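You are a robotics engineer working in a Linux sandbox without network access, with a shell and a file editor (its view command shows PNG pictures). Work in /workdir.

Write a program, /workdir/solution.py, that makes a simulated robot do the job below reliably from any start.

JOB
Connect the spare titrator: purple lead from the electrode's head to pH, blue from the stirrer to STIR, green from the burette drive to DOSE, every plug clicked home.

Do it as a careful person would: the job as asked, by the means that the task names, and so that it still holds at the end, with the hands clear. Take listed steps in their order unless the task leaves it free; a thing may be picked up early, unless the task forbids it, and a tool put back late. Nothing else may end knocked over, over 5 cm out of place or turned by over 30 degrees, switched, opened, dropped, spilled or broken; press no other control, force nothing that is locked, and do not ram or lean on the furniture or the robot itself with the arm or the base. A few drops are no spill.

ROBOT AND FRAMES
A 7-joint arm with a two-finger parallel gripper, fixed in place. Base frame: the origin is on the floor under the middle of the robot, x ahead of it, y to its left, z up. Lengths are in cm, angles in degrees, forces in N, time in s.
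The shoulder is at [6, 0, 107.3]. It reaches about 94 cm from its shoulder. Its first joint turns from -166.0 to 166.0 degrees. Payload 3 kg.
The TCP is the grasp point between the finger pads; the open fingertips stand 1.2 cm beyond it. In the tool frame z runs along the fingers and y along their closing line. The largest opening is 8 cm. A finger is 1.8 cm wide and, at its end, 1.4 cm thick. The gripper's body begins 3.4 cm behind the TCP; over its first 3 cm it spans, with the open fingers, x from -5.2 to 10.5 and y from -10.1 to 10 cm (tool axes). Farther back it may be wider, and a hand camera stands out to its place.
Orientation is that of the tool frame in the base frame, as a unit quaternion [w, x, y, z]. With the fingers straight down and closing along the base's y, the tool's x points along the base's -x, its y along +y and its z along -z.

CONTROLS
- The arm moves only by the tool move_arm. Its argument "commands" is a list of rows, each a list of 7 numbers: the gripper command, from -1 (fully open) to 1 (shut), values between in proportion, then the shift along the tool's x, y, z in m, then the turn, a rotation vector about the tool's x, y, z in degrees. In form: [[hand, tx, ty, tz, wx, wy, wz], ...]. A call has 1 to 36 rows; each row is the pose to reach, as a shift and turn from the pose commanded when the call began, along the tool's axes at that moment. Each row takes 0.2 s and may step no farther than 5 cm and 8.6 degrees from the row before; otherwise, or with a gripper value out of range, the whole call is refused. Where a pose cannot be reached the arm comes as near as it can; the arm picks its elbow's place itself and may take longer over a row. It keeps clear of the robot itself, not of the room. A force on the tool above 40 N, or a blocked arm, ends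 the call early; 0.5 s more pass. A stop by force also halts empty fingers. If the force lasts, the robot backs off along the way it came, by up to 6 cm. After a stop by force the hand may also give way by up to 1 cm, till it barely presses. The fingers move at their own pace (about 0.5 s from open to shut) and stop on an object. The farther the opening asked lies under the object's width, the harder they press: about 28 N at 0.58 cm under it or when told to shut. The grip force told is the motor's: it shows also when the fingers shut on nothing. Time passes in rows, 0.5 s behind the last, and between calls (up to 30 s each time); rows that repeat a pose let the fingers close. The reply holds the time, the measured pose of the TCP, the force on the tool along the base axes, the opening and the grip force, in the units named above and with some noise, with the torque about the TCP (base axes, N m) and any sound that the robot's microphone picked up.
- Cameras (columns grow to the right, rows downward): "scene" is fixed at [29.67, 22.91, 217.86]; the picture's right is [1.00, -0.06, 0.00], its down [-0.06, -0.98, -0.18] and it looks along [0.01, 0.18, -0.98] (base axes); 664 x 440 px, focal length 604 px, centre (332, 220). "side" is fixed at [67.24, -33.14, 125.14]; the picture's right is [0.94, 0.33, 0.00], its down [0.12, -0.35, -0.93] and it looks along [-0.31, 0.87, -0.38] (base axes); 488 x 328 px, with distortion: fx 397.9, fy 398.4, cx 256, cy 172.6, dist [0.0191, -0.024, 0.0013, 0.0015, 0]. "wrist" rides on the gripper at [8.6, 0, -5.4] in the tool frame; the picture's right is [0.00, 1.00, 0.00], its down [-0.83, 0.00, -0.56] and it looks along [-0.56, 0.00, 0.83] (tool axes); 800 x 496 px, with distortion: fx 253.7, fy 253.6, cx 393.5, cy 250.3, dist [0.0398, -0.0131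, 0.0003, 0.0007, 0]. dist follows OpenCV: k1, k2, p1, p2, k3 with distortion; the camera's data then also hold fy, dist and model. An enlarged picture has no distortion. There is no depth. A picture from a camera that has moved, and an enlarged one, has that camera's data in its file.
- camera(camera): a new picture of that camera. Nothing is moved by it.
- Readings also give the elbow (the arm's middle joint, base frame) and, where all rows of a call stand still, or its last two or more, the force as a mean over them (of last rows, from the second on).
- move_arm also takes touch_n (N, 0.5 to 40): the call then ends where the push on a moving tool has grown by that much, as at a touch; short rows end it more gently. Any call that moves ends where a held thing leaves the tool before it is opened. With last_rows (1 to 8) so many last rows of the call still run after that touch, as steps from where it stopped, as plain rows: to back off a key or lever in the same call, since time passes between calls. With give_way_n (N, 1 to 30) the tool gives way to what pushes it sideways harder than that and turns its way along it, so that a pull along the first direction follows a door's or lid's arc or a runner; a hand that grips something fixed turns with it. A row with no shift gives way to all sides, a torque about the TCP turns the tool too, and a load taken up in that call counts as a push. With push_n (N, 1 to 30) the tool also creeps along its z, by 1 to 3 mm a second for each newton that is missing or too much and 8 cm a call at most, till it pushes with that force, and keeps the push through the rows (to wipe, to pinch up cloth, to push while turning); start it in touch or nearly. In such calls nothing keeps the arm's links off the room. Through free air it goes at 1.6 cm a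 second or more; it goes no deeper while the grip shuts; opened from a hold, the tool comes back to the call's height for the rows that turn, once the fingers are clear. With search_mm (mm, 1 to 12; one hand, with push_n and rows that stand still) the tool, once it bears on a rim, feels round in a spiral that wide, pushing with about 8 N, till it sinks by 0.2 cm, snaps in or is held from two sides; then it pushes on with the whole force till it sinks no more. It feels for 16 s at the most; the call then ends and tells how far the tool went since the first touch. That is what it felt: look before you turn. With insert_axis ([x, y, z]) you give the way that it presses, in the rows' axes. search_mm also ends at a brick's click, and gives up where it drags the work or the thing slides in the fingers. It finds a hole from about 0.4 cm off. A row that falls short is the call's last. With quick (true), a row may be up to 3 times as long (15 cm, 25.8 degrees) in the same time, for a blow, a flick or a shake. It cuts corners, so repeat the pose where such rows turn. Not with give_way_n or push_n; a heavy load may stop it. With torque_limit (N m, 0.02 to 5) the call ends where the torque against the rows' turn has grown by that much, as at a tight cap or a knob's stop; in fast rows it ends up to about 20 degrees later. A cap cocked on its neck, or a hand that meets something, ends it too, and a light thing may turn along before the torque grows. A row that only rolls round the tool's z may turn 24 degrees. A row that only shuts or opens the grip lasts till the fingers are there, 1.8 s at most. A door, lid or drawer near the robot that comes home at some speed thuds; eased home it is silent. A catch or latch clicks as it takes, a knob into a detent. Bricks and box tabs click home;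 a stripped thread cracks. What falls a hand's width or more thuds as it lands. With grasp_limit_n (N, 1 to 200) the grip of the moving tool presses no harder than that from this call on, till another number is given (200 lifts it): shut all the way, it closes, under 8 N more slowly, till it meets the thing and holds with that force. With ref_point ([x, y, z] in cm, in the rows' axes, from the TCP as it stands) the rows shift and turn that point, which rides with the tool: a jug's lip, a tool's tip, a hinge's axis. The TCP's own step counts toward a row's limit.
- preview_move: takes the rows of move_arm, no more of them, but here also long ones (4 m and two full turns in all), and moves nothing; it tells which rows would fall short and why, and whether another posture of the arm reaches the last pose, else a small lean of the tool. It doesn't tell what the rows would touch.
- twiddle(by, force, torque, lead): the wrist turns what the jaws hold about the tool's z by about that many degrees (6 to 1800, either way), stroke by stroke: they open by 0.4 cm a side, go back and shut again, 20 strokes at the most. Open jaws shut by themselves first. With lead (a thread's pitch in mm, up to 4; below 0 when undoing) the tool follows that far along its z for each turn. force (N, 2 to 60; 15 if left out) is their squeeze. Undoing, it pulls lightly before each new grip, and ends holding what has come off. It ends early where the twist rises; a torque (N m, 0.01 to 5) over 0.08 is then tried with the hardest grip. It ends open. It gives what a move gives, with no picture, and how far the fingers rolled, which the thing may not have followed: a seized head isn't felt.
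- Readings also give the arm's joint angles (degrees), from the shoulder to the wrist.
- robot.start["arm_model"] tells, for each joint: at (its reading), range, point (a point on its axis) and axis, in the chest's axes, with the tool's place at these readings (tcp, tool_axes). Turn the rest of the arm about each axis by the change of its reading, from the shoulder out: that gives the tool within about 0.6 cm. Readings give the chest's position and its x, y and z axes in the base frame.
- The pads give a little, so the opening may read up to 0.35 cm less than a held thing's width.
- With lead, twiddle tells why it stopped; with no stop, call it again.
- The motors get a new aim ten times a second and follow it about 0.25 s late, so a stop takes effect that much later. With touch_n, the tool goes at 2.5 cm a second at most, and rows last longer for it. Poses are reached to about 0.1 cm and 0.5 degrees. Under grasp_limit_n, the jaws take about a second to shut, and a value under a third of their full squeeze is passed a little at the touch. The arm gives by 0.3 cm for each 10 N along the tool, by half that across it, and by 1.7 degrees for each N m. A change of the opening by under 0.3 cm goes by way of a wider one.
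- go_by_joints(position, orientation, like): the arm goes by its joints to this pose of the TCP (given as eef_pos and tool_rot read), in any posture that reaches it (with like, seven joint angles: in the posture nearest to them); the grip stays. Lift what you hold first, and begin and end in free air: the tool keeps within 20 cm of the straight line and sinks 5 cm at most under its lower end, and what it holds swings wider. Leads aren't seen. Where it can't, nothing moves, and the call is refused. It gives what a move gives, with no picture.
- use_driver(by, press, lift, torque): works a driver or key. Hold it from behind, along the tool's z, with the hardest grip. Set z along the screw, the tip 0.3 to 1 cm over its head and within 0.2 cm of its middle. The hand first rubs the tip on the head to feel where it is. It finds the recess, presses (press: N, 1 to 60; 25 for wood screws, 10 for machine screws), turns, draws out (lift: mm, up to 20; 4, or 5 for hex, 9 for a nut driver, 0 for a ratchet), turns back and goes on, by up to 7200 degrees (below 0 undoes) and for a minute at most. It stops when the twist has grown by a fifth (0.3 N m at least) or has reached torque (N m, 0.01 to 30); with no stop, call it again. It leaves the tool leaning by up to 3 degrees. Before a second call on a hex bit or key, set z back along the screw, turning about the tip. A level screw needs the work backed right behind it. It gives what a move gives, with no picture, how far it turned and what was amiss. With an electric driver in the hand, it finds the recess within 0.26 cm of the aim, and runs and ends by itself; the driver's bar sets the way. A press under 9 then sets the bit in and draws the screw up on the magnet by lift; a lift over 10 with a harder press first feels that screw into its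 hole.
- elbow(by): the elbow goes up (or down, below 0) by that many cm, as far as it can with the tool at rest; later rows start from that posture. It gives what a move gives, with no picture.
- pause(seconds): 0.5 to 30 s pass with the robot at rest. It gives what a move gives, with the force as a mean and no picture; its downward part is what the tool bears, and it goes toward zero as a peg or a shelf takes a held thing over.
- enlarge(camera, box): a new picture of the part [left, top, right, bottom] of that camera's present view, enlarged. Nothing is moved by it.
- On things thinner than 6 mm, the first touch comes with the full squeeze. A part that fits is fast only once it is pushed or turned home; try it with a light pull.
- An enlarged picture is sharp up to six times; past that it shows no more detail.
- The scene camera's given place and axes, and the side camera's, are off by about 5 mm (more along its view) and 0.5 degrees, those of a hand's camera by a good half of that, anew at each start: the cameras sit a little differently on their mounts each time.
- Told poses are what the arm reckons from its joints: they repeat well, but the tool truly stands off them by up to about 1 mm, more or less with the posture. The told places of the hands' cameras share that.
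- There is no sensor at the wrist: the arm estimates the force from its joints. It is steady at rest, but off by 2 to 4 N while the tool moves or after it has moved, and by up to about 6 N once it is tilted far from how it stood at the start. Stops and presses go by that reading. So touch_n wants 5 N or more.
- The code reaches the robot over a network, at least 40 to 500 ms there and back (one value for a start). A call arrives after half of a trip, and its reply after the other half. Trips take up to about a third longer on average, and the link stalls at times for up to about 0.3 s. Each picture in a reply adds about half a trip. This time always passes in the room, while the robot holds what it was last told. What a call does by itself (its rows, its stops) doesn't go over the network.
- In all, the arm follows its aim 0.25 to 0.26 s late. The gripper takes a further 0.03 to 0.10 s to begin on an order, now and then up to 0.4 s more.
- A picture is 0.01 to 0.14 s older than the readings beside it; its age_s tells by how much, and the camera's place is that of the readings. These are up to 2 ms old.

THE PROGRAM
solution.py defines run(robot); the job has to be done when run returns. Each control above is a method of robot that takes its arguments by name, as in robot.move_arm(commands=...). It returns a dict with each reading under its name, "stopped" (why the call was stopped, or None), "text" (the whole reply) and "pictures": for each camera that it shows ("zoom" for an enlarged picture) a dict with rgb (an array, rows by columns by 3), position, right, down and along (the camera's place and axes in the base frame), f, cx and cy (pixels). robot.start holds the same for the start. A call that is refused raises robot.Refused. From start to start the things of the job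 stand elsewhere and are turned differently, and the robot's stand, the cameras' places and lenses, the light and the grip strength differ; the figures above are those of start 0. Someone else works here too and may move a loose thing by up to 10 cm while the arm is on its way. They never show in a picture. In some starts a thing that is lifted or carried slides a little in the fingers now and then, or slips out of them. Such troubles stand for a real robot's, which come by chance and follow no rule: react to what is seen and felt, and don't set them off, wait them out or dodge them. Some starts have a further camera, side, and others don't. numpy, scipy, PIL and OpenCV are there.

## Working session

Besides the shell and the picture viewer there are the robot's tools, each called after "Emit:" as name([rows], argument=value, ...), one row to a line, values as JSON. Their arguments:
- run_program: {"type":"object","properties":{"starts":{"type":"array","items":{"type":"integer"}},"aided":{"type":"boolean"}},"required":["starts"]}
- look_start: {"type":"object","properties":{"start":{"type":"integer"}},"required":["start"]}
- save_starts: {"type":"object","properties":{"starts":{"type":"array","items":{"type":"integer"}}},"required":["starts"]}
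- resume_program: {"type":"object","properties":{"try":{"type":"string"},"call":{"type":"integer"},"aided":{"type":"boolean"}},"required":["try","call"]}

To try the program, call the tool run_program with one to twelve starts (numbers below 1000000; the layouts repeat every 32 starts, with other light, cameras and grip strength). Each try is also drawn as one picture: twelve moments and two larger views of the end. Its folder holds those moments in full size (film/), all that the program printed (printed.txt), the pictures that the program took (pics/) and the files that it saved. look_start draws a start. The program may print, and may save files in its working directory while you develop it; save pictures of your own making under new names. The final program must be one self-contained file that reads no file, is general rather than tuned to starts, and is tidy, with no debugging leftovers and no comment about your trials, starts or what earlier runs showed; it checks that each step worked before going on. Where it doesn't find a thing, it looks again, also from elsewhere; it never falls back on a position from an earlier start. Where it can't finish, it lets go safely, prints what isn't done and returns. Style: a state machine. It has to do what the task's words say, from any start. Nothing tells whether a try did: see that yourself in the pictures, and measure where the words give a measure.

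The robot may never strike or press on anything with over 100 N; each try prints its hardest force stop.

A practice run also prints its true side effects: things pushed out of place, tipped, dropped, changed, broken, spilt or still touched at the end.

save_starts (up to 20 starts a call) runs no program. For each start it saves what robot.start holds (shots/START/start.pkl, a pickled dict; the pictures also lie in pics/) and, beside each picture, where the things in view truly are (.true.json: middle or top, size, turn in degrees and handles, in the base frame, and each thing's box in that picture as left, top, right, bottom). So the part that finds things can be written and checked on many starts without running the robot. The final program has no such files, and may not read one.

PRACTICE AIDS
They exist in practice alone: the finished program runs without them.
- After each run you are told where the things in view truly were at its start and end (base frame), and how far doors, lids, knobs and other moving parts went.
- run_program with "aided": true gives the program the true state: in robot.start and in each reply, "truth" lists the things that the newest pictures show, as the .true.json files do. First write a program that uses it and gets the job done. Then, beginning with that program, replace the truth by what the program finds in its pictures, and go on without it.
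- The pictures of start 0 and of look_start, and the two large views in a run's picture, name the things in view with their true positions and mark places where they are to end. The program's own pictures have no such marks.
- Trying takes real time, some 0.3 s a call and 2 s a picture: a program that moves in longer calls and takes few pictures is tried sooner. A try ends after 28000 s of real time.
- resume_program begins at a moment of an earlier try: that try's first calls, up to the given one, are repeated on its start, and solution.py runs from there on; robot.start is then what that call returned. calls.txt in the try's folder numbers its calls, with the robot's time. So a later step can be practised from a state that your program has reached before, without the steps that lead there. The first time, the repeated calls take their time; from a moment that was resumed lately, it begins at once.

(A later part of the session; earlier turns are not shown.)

View /workdir/view/a.png

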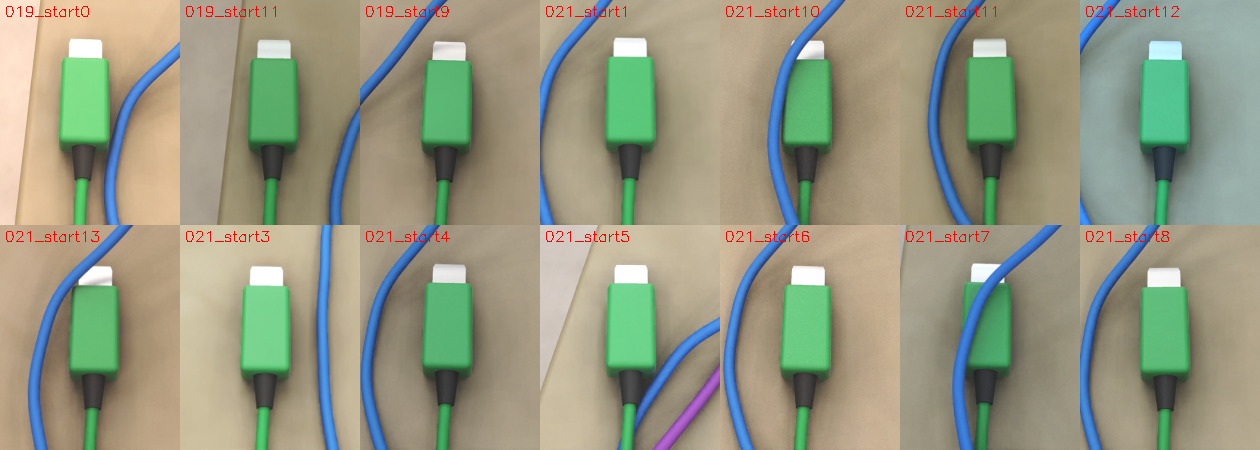

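```bash
cd /workdir && ls && wc -l src/*.py && cat src/80_job.py
```

```text
__pycache__
dev
old
pics
runs
shots
solution.py
src
start0
view
   79 src/10_base.py
  168 src/20_view.py
   48 src/30_pads.py
  100 src/40_sockets.py
  220 src/50_plugs.py
  199 src/60_bench.py
  202 src/65_hand.py
   96 src/70_arm.py
  391 src/80_job.py
 1503 total
# ---------------------------------------------------------------- the job

LOOKOUT_HEIGHT, CARRY_HEIGHT = 27.0, 15.0
AIM = Pose([-2.3, 0, 4.2])    # where a held plug waits, seen from its socket, so that both show clearly
TRIES_PER_SOCKET, ROUNDS = 12, 2
HOME_GAP = 0.16               # the widest gap seen between a plug and its socket that counts as none


class Job:
    """The state machine. Each state is a method that returns the next one."""

    def __init__(self, robot):
        self.arm = Arm(robot)
        self.titrator = self.bench = None
        self.socket = None                            # the socket in hand
        self.view, self.plugs = None, []              # the last look over the bench, and the loose plugs in it
        self.plug = self.spot = None                  # the plug in hand, and where to lay it if it isn't for the socket
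        self.close_view = None                        # the close look down on it
        self.held = None                              # the held plug's pose in the tool frame
        self.mouth = self.home = None                 # the socket as seen from close by; the hand with the plug in it
        self.raked, self.misses, self.rounds = [], 0, 1
        self.unchecked, self.inspected = [], False    # sockets to be looked at; whether nothing changed since all were

    def run(self):
        state = self.search
        while state:
            try:
                state = state()
            except self.arm.robot.Refused as refusal:
                print("A move was refused:", refusal)
                state = None if state == self.finish else self.finish

    # -- helpers

    def travel(self, goal, floor):
        """Takes the hand to a pose, round whatever stands in the way and in whichever posture reaches it."""
        arm, bench = self.arm, self.bench
        points = hand_points(arm.asked_opening)
        if self.held:
            points = np.vstack([points, self.held([[1.5, 0, 0], [0, 0, -0.8]])])
        for swivel in (0, 40, -40, None):
            if arm.move(*plan_route(bench, arm.tool, goal, points, floor)):
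                return True
            if arm.stopped or swivel is None:
                return False
            for axis, least in ((UP, 9), (-bench.frame.R[:, 0], 15), (UP, 22)):
                arm.move(arm.tool.shifted(max(least - np.dot(arm.tool.p - bench.frame.p, axis), 0) * axis))
            arm.change_posture(hand_at(bench.frame, 16, 0.7 * bench.side(arm.tool), 24 if self.held else 30, 0), swivel)

    def go_to_lookout(self, side, out=10.0):
        self.travel(hand_at(self.bench.frame, out, side, LOOKOUT_HEIGHT, 0), LOOKOUT_HEIGHT - 3)

    def holds_plug(self):
        return abs(self.arm.opening - SHAPES[self.plug.colour].width + 0.03) < 0.17

    def let_go(self):
        self.arm.set_opening(SHAPES[self.plug.colour].width + 1.5)
        self.held = None

    def come_over(self, pose, floor):
        """Brings the hand close over a pose, keeping off the devices on the way down."""
        return self.travel(pose.shifted(2.5 * UP - self.bench.frame.R[:, 0]), floor)

    def open_sockets(self):
        """The sockets that are still to be tried. An upright one has to wait for its lead's other end."""
        sockets = self.bench.sockets
        return [socket for socket in sockets if not socket.plugged and socket.tries < TRIES_PER_SOCKET
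                and not (socket.upright and sum(s.plugged for s in sockets if s.colour == socket.colour) == 0)]

    def plug_for(self, socket):
        """The loose plug that serves a socket, or None. A lead's left end serves its left socket."""
        bench = self.bench
        plugs = sorted((p for p in self.plugs if p.colour == socket.colour), key=lambda p: bench.side(p.pose))
        twin, = (s for s in bench.sockets if s.colour == socket.colour and s is not socket)
        left = bench.side(socket.pose) > bench.side(twin.pose)
        if len(plugs) == 2:
            return plugs[int(left)]
        return plugs[0] if plugs and (twin.plugged or (bench.heading(plugs[0].pose) > 0) == left) else None

    def others(self):
        return [plug for plug in self.plugs if plug is not self.plug]

    def grip(self, margin, cables=None):
        """How to take the plug in hand, for its socket or to lay it on its spot."""
        heights = self.bench.heights(margin, self.others())
        return plan_grip(self.bench, heights, self.plug, None if self.spot else self.socket.lean, cables)

    def stroke(self):
        return plan_rake(self.bench, self.view, self.plug, self.others(), self.raked)

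    def can_shift(self, plug, taboo=None):
        """Whether a plug can be picked up and laid on a better spot; makes it the plug in hand."""
        self.plug = plug
        self.spot = plan_spot(self.bench, self.view, plug, self.others(), taboo)
        return bool(self.spot and self.grip(0.3))

    def make_room(self, plug, taboo=None):
        """The state that brings a plug out to where it can be taken, or first another out of its way; or None."""
        chart, zone = self.bench.chart, elbow_room(self.bench, plug)
        if self.can_shift(plug, taboo):
            return self.measure
        for other in self.others():
            further_out = self.bench.out(other.middle) > self.bench.out(plug.middle)
            state = further_out and zone[chart.cells(other.middle)] and self.make_room(other, chart.grown(zone, 2))
            if state:
                return state
        self.plug = plug
        return self.rake if self.stroke() else None

    def seat(self, socket):
        """The pose of the plug in a socket, in the socket's frame, as seen from where the hand is; or None."""
        view = self.arm.zoom(socket.pose(PLUG_ENDS), 1.0)
        mouth = refit_socket(view, socket)
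        plug = fit_seated_plug(view, socket.colour, mouth)
        return plug and mouth.inverse() * plug

    # -- states

    def search(self):
        """Looks round from high up for the titrator's row of sockets."""
        arm, height = self.arm, self.arm.tool.p[2]
        for bearing, reach, lean in ((20, 42, 5), (0, 48, 15), (45, 48, 15), (-30, 46, 10), (75, 46, 10),
                                     (20, 55, 0), (20, 35, 25), (-60, 46, 10)):
            arm.move(Pose([0, 0, height], level_axes(bearing)) * Pose([reach, 0, 0], hand_axes(lean)))
            view = arm.look()
            learn_optics(view)
            self.titrator = find_titrator(view)
            if self.titrator:
                return self.survey
        return self.finish

    def survey(self):
        """Measures the devices, the electrode's head and the bench from several sides."""
        arm, frame = self.arm, self.titrator.shifted(-SOCKET_HEIGHT * UP)
        for shift in (0, -5, 4):
            views = []
            for side, heading in ((-14, -10), (14, 10)):
                arm.move(hand_at(frame, 10, side + shift, LOOKOUT_HEIGHT, 0, heading))
                views.append(arm.look())
            faces = {"titrator": self.titrator, "stirrer": find_device(views, self.titrator, "blue"),
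                     "drive": find_device(views, self.titrator, "green")}
            head = faces["stirrer"] and find_head(views[-1], faces["stirrer"])
            if not (head and faces["drive"]):
                continue
            heads = [arm.zoom(head([1, 0, 0]), 2.5)]
            arm.move(hand_at(frame, 7, frame.local(head.p)[1] + 9 + shift / 2, LOOKOUT_HEIGHT - 3, 0, -35))
            views.append(arm.look())
            heads.append(arm.zoom(head([1, 0, 0]), 2.5))
            arm.move(hand_at(frame, 14, 12, 22, 12), hand_at(frame, 12, shift / 2, 13, 22))
            close = [arm.look()] + [arm.zoom(face([[0, y, 0] for y in FACES[name].values()]), 3.0)
                                    for name, face in faces.items()]
            faces, seen = fit_faces(views + close, faces)
            head = fit_head(heads, head)
            if head and min(seen.values()) >= 2:
                self.bench = Bench(faces, head, views)
                return self.choose
            arm.move(hand_at(frame, 12, 0, LOOKOUT_HEIGHT, 0))
        return self.finish

    def choose(self):
        """Takes up the first lead that still has an open socket."""
        if self.arm.heard("pop"):
            self.unchecked = [socket for socket in self.bench.sockets if socket.plugged]
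        if self.unchecked:
            return self.check
        if not self.open_sockets():
            return self.inspect
        self.socket, self.raked = self.open_sockets()[0], []
        return self.locate

    def locate(self):
        """Looks for the socket's plug, from as many places as it takes, and sees what has to be done to take it."""
        bench, socket = self.bench, self.socket
        if socket.tries >= TRIES_PER_SOCKET:
            return self.choose
        socket.tries += 1
        here = np.clip(bench.side(self.arm.tool), -14, 14)
        for side in [here] + sorted((-26, -9, 9, 28), key=lambda side: abs(side - here)):
            self.go_to_lookout(side)
            self.view = self.arm.look()
            bench.note_clutter(self.view)
            self.plugs = [plug for colour in HUES for plug in bench.find_plugs(self.view, colour)]
            wanted = self.plug_for(socket)
            for plug in self.plugs:
                at_edge = bench.inland[bench.chart.cells(plug.middle)] < SAFE_INLAND
                if at_edge and plug is not wanted and socket.tries < 4 and self.can_shift(plug):
                    return self.measure
            if wanted:
                self.plug, self.spot = wanted, None
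                state = self.measure if self.grip(0.3) else self.make_room(wanted, bench.chart.around(wanted.middle, 2))
                if state:
                    return state
        socket.tries += TRIES_PER_SOCKET // 2
        return self.locate

    def rake(self):
        """Draws a lead away from the devices with the fingertips, to make room for the hand."""
        arm, stroke = self.arm, self.stroke()
        if stroke:
            arm.asked_opening, start, end = stroke
            self.raked.append(start)
            if self.come_over(start, 20):
                arm.lower(start)
                if arm.tool.p[2] < start.p[2] + 0.6:
                    arm.move(start, end, step=1.0)
                arm.move(arm.tool * Pose([-0.3, 0, -0.5]), arm.tool.shifted(5 * UP))
        return self.locate

    def measure(self):
        """Looks down on the plug from close by, to see where it lies now and whether it lies free."""
        arm, bench, plug, grip = self.arm, self.bench, self.plug, self.grip(0.3)
        arm.asked_opening = grip.opening
        over = Pose(plug.middle + 19 * UP, level_axes(grip.aligned.heading) @ hand_axes(5))
        if not self.travel(over.shifted(max(6 - bench.out(over.p), 0) * -bench.frame.R[:, 0]), 22):
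            return self.locate
        self.close_view = arm.zoom(plug.pose(PLUG_ENDS), 2.0)
        plug.pose, seen = fit_lying_plug([self.close_view], plug.colour, plug.pose)
        if seen < 0.35:
            return self.locate
        if self.spot or (self.grip(0.15) and not lies_covered(self.close_view, plug.colour, plug.pose)):
            return self.grasp
        self.spot = plan_spot(bench, self.view, plug, self.others(), bench.chart.around(plug.middle, 3.3))
        return self.grasp

    def grasp(self):
        """Comes down over the plug, sees from behind how high and level it lies, and takes it."""
        arm, plug = self.arm, self.plug
        cables = self.bench.cables(self.close_view, plug)
        grip = self.grip(0.15, cables)
        if not grip:
            return self.rake
        arm.asked_opening = grip.opening
        if not self.come_over(grip.pose, 0):
            return self.locate
        views = [self.close_view, arm.zoom(plug.pose(PLUG_ENDS), 2.0)]
        for fit in (fit_lying_plug, fit_raised_plug):
            pose, seen = fit(views, plug.colour, plug.pose)
            if seen > 0.5:
                plug.pose = pose
                grip = self.grip(0.0, cables) or grip
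                break
        arm.asked_opening = grip.opening
        arm.lower(grip.pose)
        if arm.tool.p[2] < grip.pose.p[2] + 0.45:
            arm.set_opening(0.0)
        if arm.asked_opening > 0 or not (self.holds_plug() or self.spot and arm.opening > 0.5):
            self.let_go()
            arm.move(arm.tool.shifted(5 * UP))
            return self.rake if arm.opening > 0 and self.socket.tries % 3 == 0 else self.locate
        held = arm.tool.inverse() * grip.aligned
        self.held = Pose(held.p * [1, 0, 1], rotation([0, np.degrees(np.arctan2(-held.R[2, 0], held.R[0, 0])), 0]))
        self.misses = 0
        return self.lay_down if self.spot else self.carry

    def lay_down(self):
        """Lifts the held plug over the other leads and lays it on its spot."""
        arm, goal = self.arm, self.spot * self.held.inverse()
        arm.move(arm.tool.shifted(max(goal.p[2] + 2 - arm.tool.p[2], 0) * UP), step=1.0)
        if self.travel(goal.shifted(2 * UP), 0):
            arm.lower(goal.shifted(0.1 * UP))
        self.let_go()
        arm.move(arm.tool.shifted(5 * UP), step=1.5)
        return self.locate

    def carry(self):
        """Brings the plug before its socket."""
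        arrived = self.travel(self.socket.pose * AIM * self.held.inverse(), CARRY_HEIGHT)
        if not self.holds_plug():
            self.let_go()
            return self.locate
        return self.aim if arrived else self.put_down

    def aim(self):
        """Sees how the plug now sits in the fingers, and sets its pin before the hole."""
        arm, socket = self.arm, self.socket
        plug = arm.tool * self.held
        plug = fit_held_plug(arm.zoom(plug([[0, 0, 0], BODY_REAR]), 1.5), socket.colour, plug) or plug
        self.held, self.mouth = arm.tool.inverse() * plug, refit_socket(arm.zoom(socket.pose.p, 1.8), socket)
        for tilt in (0, 2, 4):
            home = self.mouth * Pose([0, 0, 0], level_axes(0, -tilt)) * self.held.inverse()
            if socket.lean < 29 or self.mouth.local(home(HAND_FRONT))[:, 0].max() < -0.1:
                break
        else:
            return self.put_down
        self.home = home
        arm.heard("snap")
        before = home.shifted(-(SHAPES[socket.colour].pin + 0.35) * self.mouth.R[:, 0])
        arm.move(before.shifted(-0.5 * self.mouth.R[:, 0]), before, step=1.5)
        if not self.holds_plug():
            self.let_go()
            return self.locate
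        return self.insert

    def insert(self):
        """Slides the pin in, feeling for the hole if it meets the rim, and pushes the plug until it clicks."""
        arm, axis = self.arm, self.mouth.R[:, 0]
        gap = lambda: np.dot(self.home.p - arm.tool.p, axis)
        pin = SHAPES[self.socket.colour].pin
        if gap() > 0.7:
            arm.move(arm.tool.shifted((gap() - 0.55) * axis), step=0.25, touch_n=9)
        if gap() > pin - 0.2:
            arm.feel_in(axis, 20, 4 + 2 * self.misses)
        if gap() < pin - 0.2 and "snap" not in arm.sounds:
            arm.press(arm.tool.shifted((gap() + 0.8) * axis), 22 + 4 * self.misses, 0.12)
        if arm.heard("snap") or gap() < 0.45:
            return self.release
        self.misses += 1
        arm.move(arm.tool.shifted((gap() - pin - 1.0) * axis), step=0.3)
        return self.carry if self.misses < 3 else self.put_down

    def release(self):
        """Lets go of the plug and draws the fingers off it."""
        self.let_go()
        self.arm.move(self.arm.tool.shifted(self.socket.pose.R @ [-0.5, 0, 5.5]))
        self.socket.plugged, self.inspected = True, False
        self.unchecked = [self.socket]
        return self.choose

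    def check(self):
        """Looks across a socket, from further places if need be, to see that its plug is in and leaves no gap."""
        bench = self.bench
        socket = self.socket = self.unchecked.pop(0)
        side, seen = bench.side(socket.pose), []
        away = 1.0 if side > 12 else -1.0
        for shift in (0, 2, -2) if socket.upright else (9 * away, -7 * away, 0):
            self.go_to_lookout(side + shift, 10.0 if socket.upright else 4.0)
            plug = self.seat(socket)
            if plug and plug.p[0] > -HOME_GAP:
                return self.choose
            seen += [plug] if plug else []
            if len(seen) == 2:
                break
        socket.plugged = False
        if not seen:
            return self.choose
        self.plug = Loose(socket.colour, socket.pose * Pose([np.mean([plug.p[0] for plug in seen]), 0, 0]))
        return self.regrip

    def regrip(self):
        """Takes hold of a plug that sticks in its socket without being home."""
        arm, socket = self.arm, self.socket
        socket.tries += 3
        pose = grasp_of(self.plug.pose, socket.colour, socket.lean + 2, GRASP_BACK + 0.1)
        arm.asked_opening = SHAPES[socket.colour].width + 1.5
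        if socket.tries < TRIES_PER_SOCKET and self.travel(pose.shifted(socket.pose.R @ [-0.5, 0, 5.5]), 22):
            arm.move(pose, step=0.6, touch_n=10)
            arm.set_opening(0.0)
            if not self.holds_plug():
                return self.release
            self.held = arm.tool.inverse() * self.plug.pose
            self.mouth, self.home, self.misses = socket.pose, socket.pose * self.held.inverse(), 0
            return self.insert
        return self.choose

    def put_down(self):
        """Finds a spot before the socket for a plug that has to be taken anew."""
        bench = self.bench
        self.plug.pose = bench.frame * Pose([-4.5, bench.side(self.socket.pose), 0.65])
        self.spot = plan_spot(bench, self.view, self.plug, self.others()) or self.plug.pose
        return self.lay_down

    def inspect(self):
        """Has every plug looked at once more, since the last one was handled."""
        if self.inspected:
            if self.rounds == ROUNDS or all(socket.plugged for socket in self.bench.sockets):
                return self.finish
            self.rounds += 1
            for socket in self.bench.sockets:
                socket.tries = 0
            return self.choose
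        self.inspected = True
        plugged = [socket for socket in self.bench.sockets if socket.plugged]
        self.unchecked = sorted(plugged, key=lambda socket: self.bench.side(socket.pose))
        return self.choose

    def finish(self):
        """Ends with an empty hand, clear of everything, and tells what isn't done."""
        if self.bench is None:
            print("Not done: the devices and their sockets weren't found, so no lead is connected.")
            return None
        if self.held:
            self.let_go()
        self.go_to_lookout(-8)
        for socket in self.bench.sockets:
            if not socket.plugged:
                print(f"Not done: the {socket.colour} lead isn't home in {socket.name}.")
        return None


def run(robot):
    Job(robot).run()
```

```bash
cd /workdir && cat src/60_bench.py src/65_hand.py
```

```text
# ---------------------------------------------------------------- the bench
# The bench frame has its origin under the titrator's middle socket, x pointing into the devices and y to the left.

# Blocks that make up each device: from x, to x, half width, height.
DEVICE_BLOCKS = {"titrator": [(0, 14.5, 9.0, 15.5)],
                 "stirrer": [(0, 13, 5.5, 9.3), (4.2, 13.5, 1.3, 19.3), (10.5, 13.5, 1.0, 23.5)],
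                 "drive": [(0, 14, 5.1, 10.3), (1.0, 6.2, 2.5, 21.5), (5.5, 14, 5.1, 22.5)]}
CLUTTER_HEIGHT = 10.0
TRACE_STEP, TRACE_LENGTH = 0.5, 26.0


class Socket:
    """A socket, and how far the hand must lean back to bring a plug home in it."""

    def __init__(self, name, colour, pose, lean):
        self.name, self.colour, self.pose, self.lean = name, colour, pose, lean
        self.upright = pose.R[2, 0] < -0.5
        self.plugged, self.tries = False, 0


class Loose:
    """A plug that lies on the bench."""

    def __init__(self, colour, pose):
        self.colour, self.pose = colour, pose

    @property
    def middle(self):
        return self.pose(BODY_MIDDLE)


class Chart:
    """A top view of the bench; rows run toward the devices, columns to the left."""
    CELL = 0.15
    CORNER, EXTENT = np.array([-30.0, -54.0]), np.array([45.0, 108.0])

    def __init__(self, frame):
        self.frame, self.shape = frame, tuple(np.round(self.EXTENT / self.CELL).astype(int))
        self.places = np.indices(self.shape).transpose(1, 2, 0) * self.CELL + self.CORNER
        self.x, self.y = self.places[..., 0], self.places[..., 1]

    def pixels(self, view, height):
        return view.project(self.frame(np.dstack([self.places, np.full(self.shape, height)])))

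    def coloured(self, view, colour, height):
        pixels = self.pixels(view, height)
        return (sample(view.masks[colour], pixels) > 0.5) & view.shows(pixels)

    def cells(self, points):
        """The rows and columns under base frame points, kept within the chart."""
        cells = np.round((self.frame.local(points)[..., :2] - self.CORNER) / self.CELL).astype(int)
        return tuple(np.moveaxis(np.clip(cells, 0, np.array(self.shape) - 1), -1, 0))

    def block(self, pose, back, front, half_width):
        """The cells under a rectangle that lies along a pose's x."""
        rows, columns = self.cells(pose([[back, -half_width, 0], [front, -half_width, 0],
                                         [front, half_width, 0], [back, half_width, 0]]))
        return cv2.fillConvexPoly(np.zeros(self.shape, np.uint8), np.column_stack([columns, rows]), 1) > 0

    def around(self, point, radius):
        """The cells within a radius of a base frame point."""
        return np.linalg.norm(self.places - self.frame.local(point)[:2], axis=2) < radius

    def disc(self, radius):
        size = 2 * int(round(radius / self.CELL)) + 1
        return cv2.getStructuringElement(cv2.MORPH_ELLIPSE, (size, size))

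    def grown(self, cells, radius):
        return cv2.dilate(cells.astype(np.float32), self.disc(radius)).astype(cells.dtype)

    def thick(self, cells, radius):
        """Those parts of a mask that a disc of this radius fits into."""
        return cv2.morphologyEx(cells.astype(np.uint8), cv2.MORPH_OPEN, self.disc(radius)) > 0


class Bench:
    """The devices with their sockets, and what else stands and lies before them."""

    def __init__(self, faces, head, views):
        titrator = faces["titrator"]
        self.frame = titrator.shifted(-SOCKET_HEIGHT * UP)
        self.chart = chart = Chart(self.frame)
        on_titrator = lambda colour: titrator * Pose([0, FACES["titrator"][colour], 0])
        self.sockets = [Socket("pH", "purple", on_titrator("purple"), 29.5),
                        Socket("the electrode's head", "purple", head, 25.0),
                        Socket("the stirrer", "blue", faces["stirrer"], 26.0),
                        Socket("STIR", "blue", on_titrator("blue"), 29.5),
                        Socket("the burette drive", "green", faces["drive"], 26.0),
                        Socket("DOSE", "green", on_titrator("green"), 29.5)]
        self.devices = np.max([chart.block(faces[name], *block[:3]) * np.float32(block[3])
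                               for name, blocks in DEVICE_BLOCKS.items() for block in blocks], axis=0)
        bare, shown = zip(*(self.bare(view) for view in views))
        self.ever_bare, shown = np.any(bare, axis=0), np.any(shown, axis=0)
        rows = np.flatnonzero(self.ever_bare.sum(axis=1) > 0.5 * shown.sum(axis=1))
        columns = np.flatnonzero(self.ever_bare.sum(axis=0) > 0.25 * shown.sum(axis=0))
        self.top = np.zeros(chart.shape, bool)
        self.top[rows[0] + 2:, columns[0] + 2:columns[-1] - 1] = True
        self.depth = -chart.x[rows[0], 0]
        self.inland = cv2.distanceTransform(self.top.astype(np.uint8), cv2.DIST_L2, 3) * chart.CELL + 0.2
        self.clutter = np.zeros(chart.shape, bool)
        for view in views:
            self.note_clutter(view)

    def side(self, pose):
        return self.frame.local(pose.p)[1]

    def out(self, point):
        """How far a point lies before the devices."""
        return -self.frame.local(point)[0]

    def heading(self, pose):
        """The heading of a plug, or of a hand with its camera behind, counted the way the wrist can turn."""
        x, y, _ = pose.R[:, 1] @ self.frame.R
        return wrap(np.degrees(np.arctan2(-x, y)) - 35) + 35

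    def bare(self, view):
        """The cells that show the bare bench, and all that the view shows."""
        chart = self.chart
        pixels = chart.pixels(view, 0.0)
        shown, shade = view.shows(pixels), np.log(sample(view.rgb, pixels) + 8)
        light = shade.mean(axis=2)
        hue = shade - light[..., None]
        strip = shown & (np.abs(chart.x + 9) < 7) & (np.abs(chart.y) < 28)
        alike = np.linalg.norm(hue - np.median(hue[strip], axis=0), axis=2) < 0.09
        return shown & alike & (np.abs(light - np.median(light[strip]) + 0.1) < 0.5), shown

    def leads(self, view, height):
        """The cells under anything that has a lead's colour, if it lies at this height."""
        return np.any([self.chart.coloured(view, colour, height) for colour in HUES], axis=0)

    def cables(self, view, plug):
        """The cells under cables, on the bench or a little over it, but for a plug and its own tail."""
        chart = self.chart
        own = chart.block(plug.pose, -7, 1.8, SHAPES[plug.colour].width / 2 + 0.6)
        return np.any([chart.coloured(view, colour, height) & ~(own & (colour == plug.colour))
                       for colour in HUES for height in (CABLE_RADIUS, 1.0)], axis=0)

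    def note_clutter(self, view):
        """Notes what stands on the bench besides the leads, where the devices don't hide it."""
        chart = self.chart
        bare, shown = self.bare(view)
        self.ever_bare |= bare
        leads = chart.grown(self.leads(view, 0.0), 0.45)
        other = self.top & ~bare & ~leads & ((chart.x < -0.8) | ~self.ever_bare) & (self.devices == 0)
        self.clutter = np.where(shown, chart.thick(other & shown, 0.9), self.clutter)

    def heights(self, margin, plugs=()):
        """How high things stand over each cell, with these loose plugs and a margin round everything."""
        chart = self.chart
        fixed = [self.devices, self.clutter * np.float32(CLUTTER_HEIGHT)]
        fixed += [chart.block(socket.pose, -4, 0, 0.9) * np.float32(SOCKET_HEIGHT + 0.8)
                  for socket in self.sockets if socket.plugged and not socket.upright]
        loose = [chart.block(plug.pose, -3.7, 0.9, SHAPES[plug.colour].width / 2) * np.float32(1.3) for plug in plugs]
        return chart.grown(np.max([chart.grown(np.max(fixed, axis=0), 0.3), *loose], axis=0), margin)

    def clears(self, heights, points):
        return bool(np.all(points[:, 2] - self.frame.p[2] > heights[self.chart.cells(points)]))

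    def plug_patches(self, view, colour):
        """Poses, up to their sense, for the patches of a colour that are as thick as a plug."""
        chart, height = self.chart, SHAPES[colour].height / 2
        cells = chart.thick(chart.coloured(view, colour, height) & (self.devices == 0), 0.45)
        count, labels, stats, _ = cv2.connectedComponentsWithStats(cells.astype(np.uint8))
        seats = view.project([socket.pose(BODY_MIDDLE) for socket in self.sockets if socket.colour == colour])
        for label in range(1, count):
            if 1.3 < stats[label, cv2.CC_STAT_AREA] * chart.CELL ** 2 < 13:
                places = chart.places[labels == label]
                axis = np.linalg.eigh(np.cov(places.T))[1][:, 1]
                middle = self.frame * Pose([*places.mean(axis=0), height], level_axes(np.degrees(np.arctan2(*axis[::-1]))))
                if np.linalg.norm(seats - view.project(middle.p), axis=1).min() > 1.5 * view.scale(middle.p):
                    yield middle * Pose(-BODY_MIDDLE)

    def find_plugs(self, view, colour):
        """The plugs of a colour that lie on the bench, the surest first."""
        found = []
        for guess in self.plug_patches(view, colour):
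            pose, seen = fit_lying_plug([view], colour, guess)
            evidence, pose = max(((tail_evidence(view, colour, p), p) for p in (pose, turned_round(pose))),
                                 key=lambda sense: sense[0])
            if seen > 0.3 and evidence > 1.1 and self.chart.grown(self.top, 2.5)[self.chart.cells(pose.p)]:
                found.append((seen + evidence, pose))
        return [Loose(colour, pose) for _, pose in sorted(found, key=lambda plug: -plug[0])][:2]

    def trace_lead(self, view, plug):
        """Bench x and y along a loose plug and the stretch of its cable that follows, from its front on."""
        own = cv2.GaussianBlur(self.chart.coloured(view, plug.colour, CABLE_RADIUS).astype(np.float32), (0, 0), 1.3)
        path = [self.frame.local(plug.pose([-back, 0, 0]))[:2] for back in np.arange(0, 4.6, TRACE_STEP)]
        heading, lost = np.radians(plug.pose.heading - self.frame.heading + 180), 0
        bends = np.radians(np.arange(-24, 25, 3))[:, None]
        while len(path) * TRACE_STEP < TRACE_LENGTH and lost < 5:
            angles = heading + bends * [1, 1.3, 1.5, 1.6]
            ahead = path[-1] + TRACE_STEP * np.cumsum(np.dstack([np.cos(angles), np.sin(angles)]), axis=1)
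            support = sample(own, ((ahead - Chart.CORNER) / Chart.CELL)[..., ::-1])
            best = np.argmax(support.mean(axis=1) - 0.15 * np.abs(bends[:, 0]))
            heading, lost = angles[best, 0], 0 if support[best, 0] > 0.15 else lost + 1
            path.append(ahead[best, 0])
        return np.array(path[:len(path) - lost])


# ---------------------------------------------------------------- planning for the hand

GRASP_BACK = 2.6      # from a plug's front face to the TCP
GRASP_SPARE = 0.6     # how much wider than the plug the fingers come down: too little for a cable to get between
SKEW_SLIP = 0.013     # how far a plug slides forward for each degree that the shutting fingers turn it
LOW_GAP = 0.14        # from the bench to the fingertips, for a deep grip or to catch a cable
HIGH_GAP = 0.44       # and where they are to pass over cables
SAFE_INLAND = 3.0     # a plug nearer than this to the bench's edge is in danger of falling
FINGER_THICKNESS = 1.4


def prism(profile, half_width):
    """Points on a part of the hand that has this profile in the tool's x and z."""
    corners = np.array(profile, float)
    rim = np.vstack([np.linspace(a, b, int(np.linalg.norm(b - a)) + 1, endpoint=False)
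                     for a, b in zip(corners, np.roll(corners, -1, axis=0))])
    return np.array([[x, y, z] for y in np.linspace(-half_width, half_width, int(2.5 * half_width) + 2) for x, z in rim])


HAND_FRONT = prism([(-5.2, -4.65), (-2.9, -4.65), (-2.9, -8.4), (-5.2, -8.4)], 1.4)
HAND = np.vstack([HAND_FRONT,
                  prism([(-1.7, -3.4), (1.7, -3.4), (3.0, -11), (-3.0, -11)], 10.1),
                  prism([(-4.6, -11), (4.6, -11), (4.6, -22), (-4.6, -22)], 9.0),
                  prism([(7.45, -6.2), (9.45, -4.85), (11.1, -7.0), (9.1, -8.5), (3.0, -10.0)], 1.3)])
FINGER_PROFILE = [(-0.86, 0.95), (-0.6, 1.2), (0.6, 1.2), (0.86, 0.95), (1.0, -3.4), (-1.0, -3.4)]


@lru_cache
def hand_points(opening, closing=False):
    """Points on the hand; when it is closing, also on all that its fingers pass through."""
    if closing:
        return np.vstack([HAND, prism(FINGER_PROFILE, opening / 2 + FINGER_THICKNESS)])
    finger = prism(FINGER_PROFILE, FINGER_THICKNESS / 2)
    return np.vstack([HAND] + [finger + [0, side * (opening + FINGER_THICKNESS) / 2, 0] for side in (-1, 1)])


def tip_drop(lean):
    """How far the fingertips reach below the TCP."""
    return max(z * np.cos(np.radians(lean)) + x * np.sin(np.radians(lean)) for x, z in FINGER_PROFILE) + 0.03


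def hand_at(frame, out, side, height, lean, heading=0.0):
    """A pose of the hand before the devices."""
    return frame * Pose([-out, side, height], level_axes(heading) @ hand_axes(lean))


def grasp_of(plug, colour, lean, back=GRASP_BACK, gap=LOW_GAP):
    """The hand's pose for holding a plug."""
    return plug * Pose([-back, 0, gap + tip_drop(lean) - SHAPES[colour].height / 2], hand_axes(lean))


class Grip:
    """A way to take a lying plug. Fingers that come down askew turn the plug into line as they shut."""

    def __init__(self, bench, plug, lean, skew, back, cables):
        slant = np.radians(abs(skew))
        self.opening = SHAPES[plug.colour].width / np.cos(slant) + 1.8 * np.tan(slant) + GRASP_SPARE
        self.aligned = plug.pose * Pose([SKEW_SLIP * abs(skew) - back, 0, 0], level_axes(skew)) * Pose([back, 0, 0])
        sweep = np.linspace(-1, 1, 41) * (self.opening / 2 + FINGER_THICKNESS + 0.1)
        swept = self.aligned([[x - back, y, 0] for x in (-0.5, 0, 0.5, 1) for y in sweep])
        gap = HIGH_GAP if cables is not None and cables[bench.chart.cells(swept)].any() else LOW_GAP
        pose = grasp_of(self.aligned, plug.colour, lean, back, gap)
        lowest = pose([[x, 0, z] for x, z in FINGER_PROFILE])[:, 2].min() - bench.frame.p[2]
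        self.pose = pose.shifted(max(gap - lowest, 0) * UP)
        self.points = self.pose(hand_points(round(self.opening, 1), closing=True))


def plan_grip(bench, heights, plug, lean=None, cables=None, most=55):
    """The least skew grip that the hand has room for, or None.

    With a lean it is one that can bring the plug home; without, any that will do to move it.
    """
    sense = -np.sign(bench.heading(plug.pose))
    level = Loose(plug.colour, Pose(plug.pose.p, level_axes(plug.pose.heading)))
    if lean:
        ways = [(lying, lean, skew, GRASP_BACK) for skew in (0, 8, 16, 24) for lying in (plug, level)]
    else:
        ways = [(level, lean, skew, back + SKEW_SLIP * skew) for back in (1.7, 0.8, 2.4)
                for skew in (0, 15, 30, 40, 48, 55) for lean in (26, 10) if skew <= most and (back == 1.7 or skew <= 30)]
    for lying, lean, skew, back in ways:
        grip = Grip(bench, lying, lean, sense * skew, back, cables)
        if bench.heading(grip.pose) > -125 and bench.clears(heights, grip.points):
            return grip
    return None


def elbow_room(bench, plug):
    """The cells that have to be free of other plugs before a plug is drawn out from the devices."""
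    chart, out = bench.chart, bench.out(plug.middle)
    beside = np.abs(chart.y - bench.frame.local(plug.middle)[1]) < 5.2
    return beside & (-chart.x > out) & (-chart.x < max(out, 8) + 5)


def plan_spot(bench, view, plug, others, taboo=None):
    """The nearest pose in which to lay a plug so that it is safe and can be taken for its socket, or None.

    It is laid with its pin turned toward the devices, as its cable turns it half way back.
    """
    chart, heights, cables = bench.chart, bench.heights(0.8, others), bench.cables(view, plug)
    x, y, _ = bench.frame.local(plug.middle)
    heading, spots = bench.heading(plug.pose), []
    lying = lambda place, angle: bench.frame * Pose([*place, 0.65], level_axes(angle)) * Pose(-BODY_MIDDLE)
    for dx, dy in itertools.product(np.arange(-10, 8.0), np.arange(-7, 8.0)):
        cell = chart.cells(bench.frame([x + dx, y + dy, 0]))
        if bench.inland[cell] > SAFE_INLAND + 1.7 and not (taboo is not None and taboo[cell]):
            limit = np.interp(-x - dx, [10, 14], [62, 90])
            spot = lying((x + dx, y + dy), np.clip(heading, -limit, limit))
            under = cables[chart.cells(spot([[a, b, 0] for a in (-3, -2, -1, 0) for b in np.arange(-2, 2.1, 0.25)]))]
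            stretch = dy * np.sin(np.radians(heading))
            spots.append((np.hypot(dx, dy) + 2 * max(stretch, 0) + 2.5 * under.any(), (x + dx, y + dy), spot))
    relaxed = np.copysign(min(abs(heading) + 10, 98), heading)
    for _, place, spot in sorted(spots, key=lambda spot: spot[0]):
        if (bench.clears(heights, grasp_of(spot, plug.colour, 26, 1.7)(hand_points(4.0, closing=True)))
                and plan_grip(bench, heights, Loose(plug.colour, lying(place, relaxed)), 29.5)):
            return spot
    return None


def between(start, end, count):
    """Poses spread evenly along a straight move."""
    spin = rotation_vector(start.R.T @ end.R)
    return [Pose(start.p + (end.p - start.p) * s, start.R @ rotation(spin * s)) for s in np.arange(1, count + 1) / count]


def rake_starts(bench, heights, lead):
    """Poses in which a fingertip stands right behind a lead, as (cost, opening, pose, index of the lead's point)."""
    radii = np.interp(TRACE_STEP * np.arange(len(lead)), [BODY_LENGTH, BODY_LENGTH + SLEEVE_LENGTH], [1.1, CABLE_RADIUS])
    for index in range(2, len(lead) - 2, 2):
        run = lead[index + 2] - lead[index - 2]
        if abs(run[1]) < 0.6 * np.linalg.norm(run):
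            continue
        nearby = np.abs(np.arange(len(lead)) - index) < 9
        for opening, finger in ((0.0, 0), (3.0, -1), (3.0, 1), (7.6, -1), (7.6, 1)):
            touched = nearby & (np.abs(lead[:, 1] - lead[index, 1]) < (0.8 if finger else 1.5))
            innermost = np.max(lead[touched, 0] + radii[touched])
            for (cost, spare, lean), heading in itertools.product(((0, 0.8, 27), (1.5, 0.4, 27), (3, 0.4, 33)), (0, -15, 15)):
                tip = hand_at(bench.frame, -innermost - spare, lead[index, 1], LOW_GAP + tip_drop(lean), lean, heading)
                pose = tip * Pose([0, -finger * (opening + FINGER_THICKNESS) / 2, 0])
                if bench.clears(heights, pose(hand_points(opening))):
                    yield cost + abs(heading) / 6 + opening / 5, opening, pose, index
                    break


def raked(bench, plug, hook, reach):
    """Where a plug will lie when its lead, at reach from its front, is drawn out to hook (bench x and y)."""
    heading = bench.heading(plug.pose)
    angle = max(90 - 6 * (reach - 4), 25)
    angle = np.copysign(min(angle, abs(heading)) if reach > 4 else angle, heading)
    chord = level_axes((angle + np.copysign(90, heading)) / 2 if reach > 4 else angle)[:2, 0]
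    return Loose(plug.colour, bench.frame * Pose([*(hook + reach * chord), 0.65], level_axes(angle)))


def plan_rake(bench, view, plug, others, earlier):
    """A stroke of the fingertips that draws a plug to where it can be taken: (opening, start, end), or None.

    It keeps the fingertips off cables and other plugs, and away from the starts of earlier strokes.
    """
    chart, outward = bench.chart, -bench.frame.R[:, 0]
    crowded, fixed = bench.heights(0.15, others), bench.heights(0.15)
    roomy = np.maximum(bench.heights(0.9), crowded)
    lead, cables = bench.trace_lead(view, plug), bench.leads(view, CABLE_RADIUS)
    best, least = None, np.inf
    for cost, opening, start, index in rake_starts(bench, crowded, lead):
        tips = start([[0.6, side * (opening / 2 + y), 1.2] for side in (-1, 1) for y in (0.1, 0.7, 1.3)])
        gaps = bench.frame.local(tips)[:, None, :2] - lead
        caught = np.flatnonzero(np.any((np.abs(gaps[..., 1]) < 0.3) & (np.abs(gaps[..., 0] - 1.5) < 1.5), axis=0))
        index = min([index, *caught])
        reach = TRACE_STEP * index
        cost += (0.6 * abs(reach - 6.5) + 6 * np.any(cables[chart.cells(tips)])
                 + 5 * sum(np.linalg.norm(start.p - pose.p) < 2 for pose in earlier))
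        slack, points = bench.frame.local(start.p)[0] - lead[index, 0], hand_points(opening)
        for length in np.arange(1.0, bench.depth - 5.5 + bench.frame.local(start.p)[0], 1.0):
            end = start.shifted(length * outward)
            if cost + 0.2 * length > least or not bench.clears(fixed, end(points)):
                break
            if length > slack + 2:
                goal = raked(bench, plug, lead[index] - [length - slack + 0.7, 0], reach)
                doubt = 0 if plan_grip(bench, roomy, goal, most=30) else 8 + 0.5 * abs(bench.frame.local(end.p)[0] + 14)
                total = cost + 0.2 * length + doubt + 3 * (not bench.clears(crowded, end(points)))
                if total < least:
                    best, least = (opening, start, end), total
    return best


def plan_route(bench, start, goal, points, floor):
    """Stations from one pose of the hand to another: the lowest clear way, at floor's height or more."""
    heights, frame = bench.heights(0.7), bench.frame

    def moved(pose, out, height):
        x, y, z = frame.local(pose.p)
        return Pose(frame([min(x, -out), y, max(z, height)]), pose.R)

    lean = lambda pose: np.degrees(np.arctan2(-pose.R[2, 0], -pose.R[2, 2]))
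    halfway = frame.R @ level_axes((bench.heading(start) + bench.heading(goal)) / 2) @ hand_axes((lean(start) + lean(goal)) / 2)
    for height, out in itertools.product([floor] + [h for h in (16, 22, 28, 34) if h > floor], (-np.inf, 8, 13)):
        first, last = moved(start, out, height), moved(goal, out, height)
        middle = Pose((first.p + last.p) / 2, halfway)
        if all(bench.clears(heights + 0.5, pose(points)) for pose in between(first, middle, 10) + between(middle, last, 10)):
            break
    return [moved(start, -np.inf, height), first, middle, last, moved(goal, -np.inf, height), goal]
```

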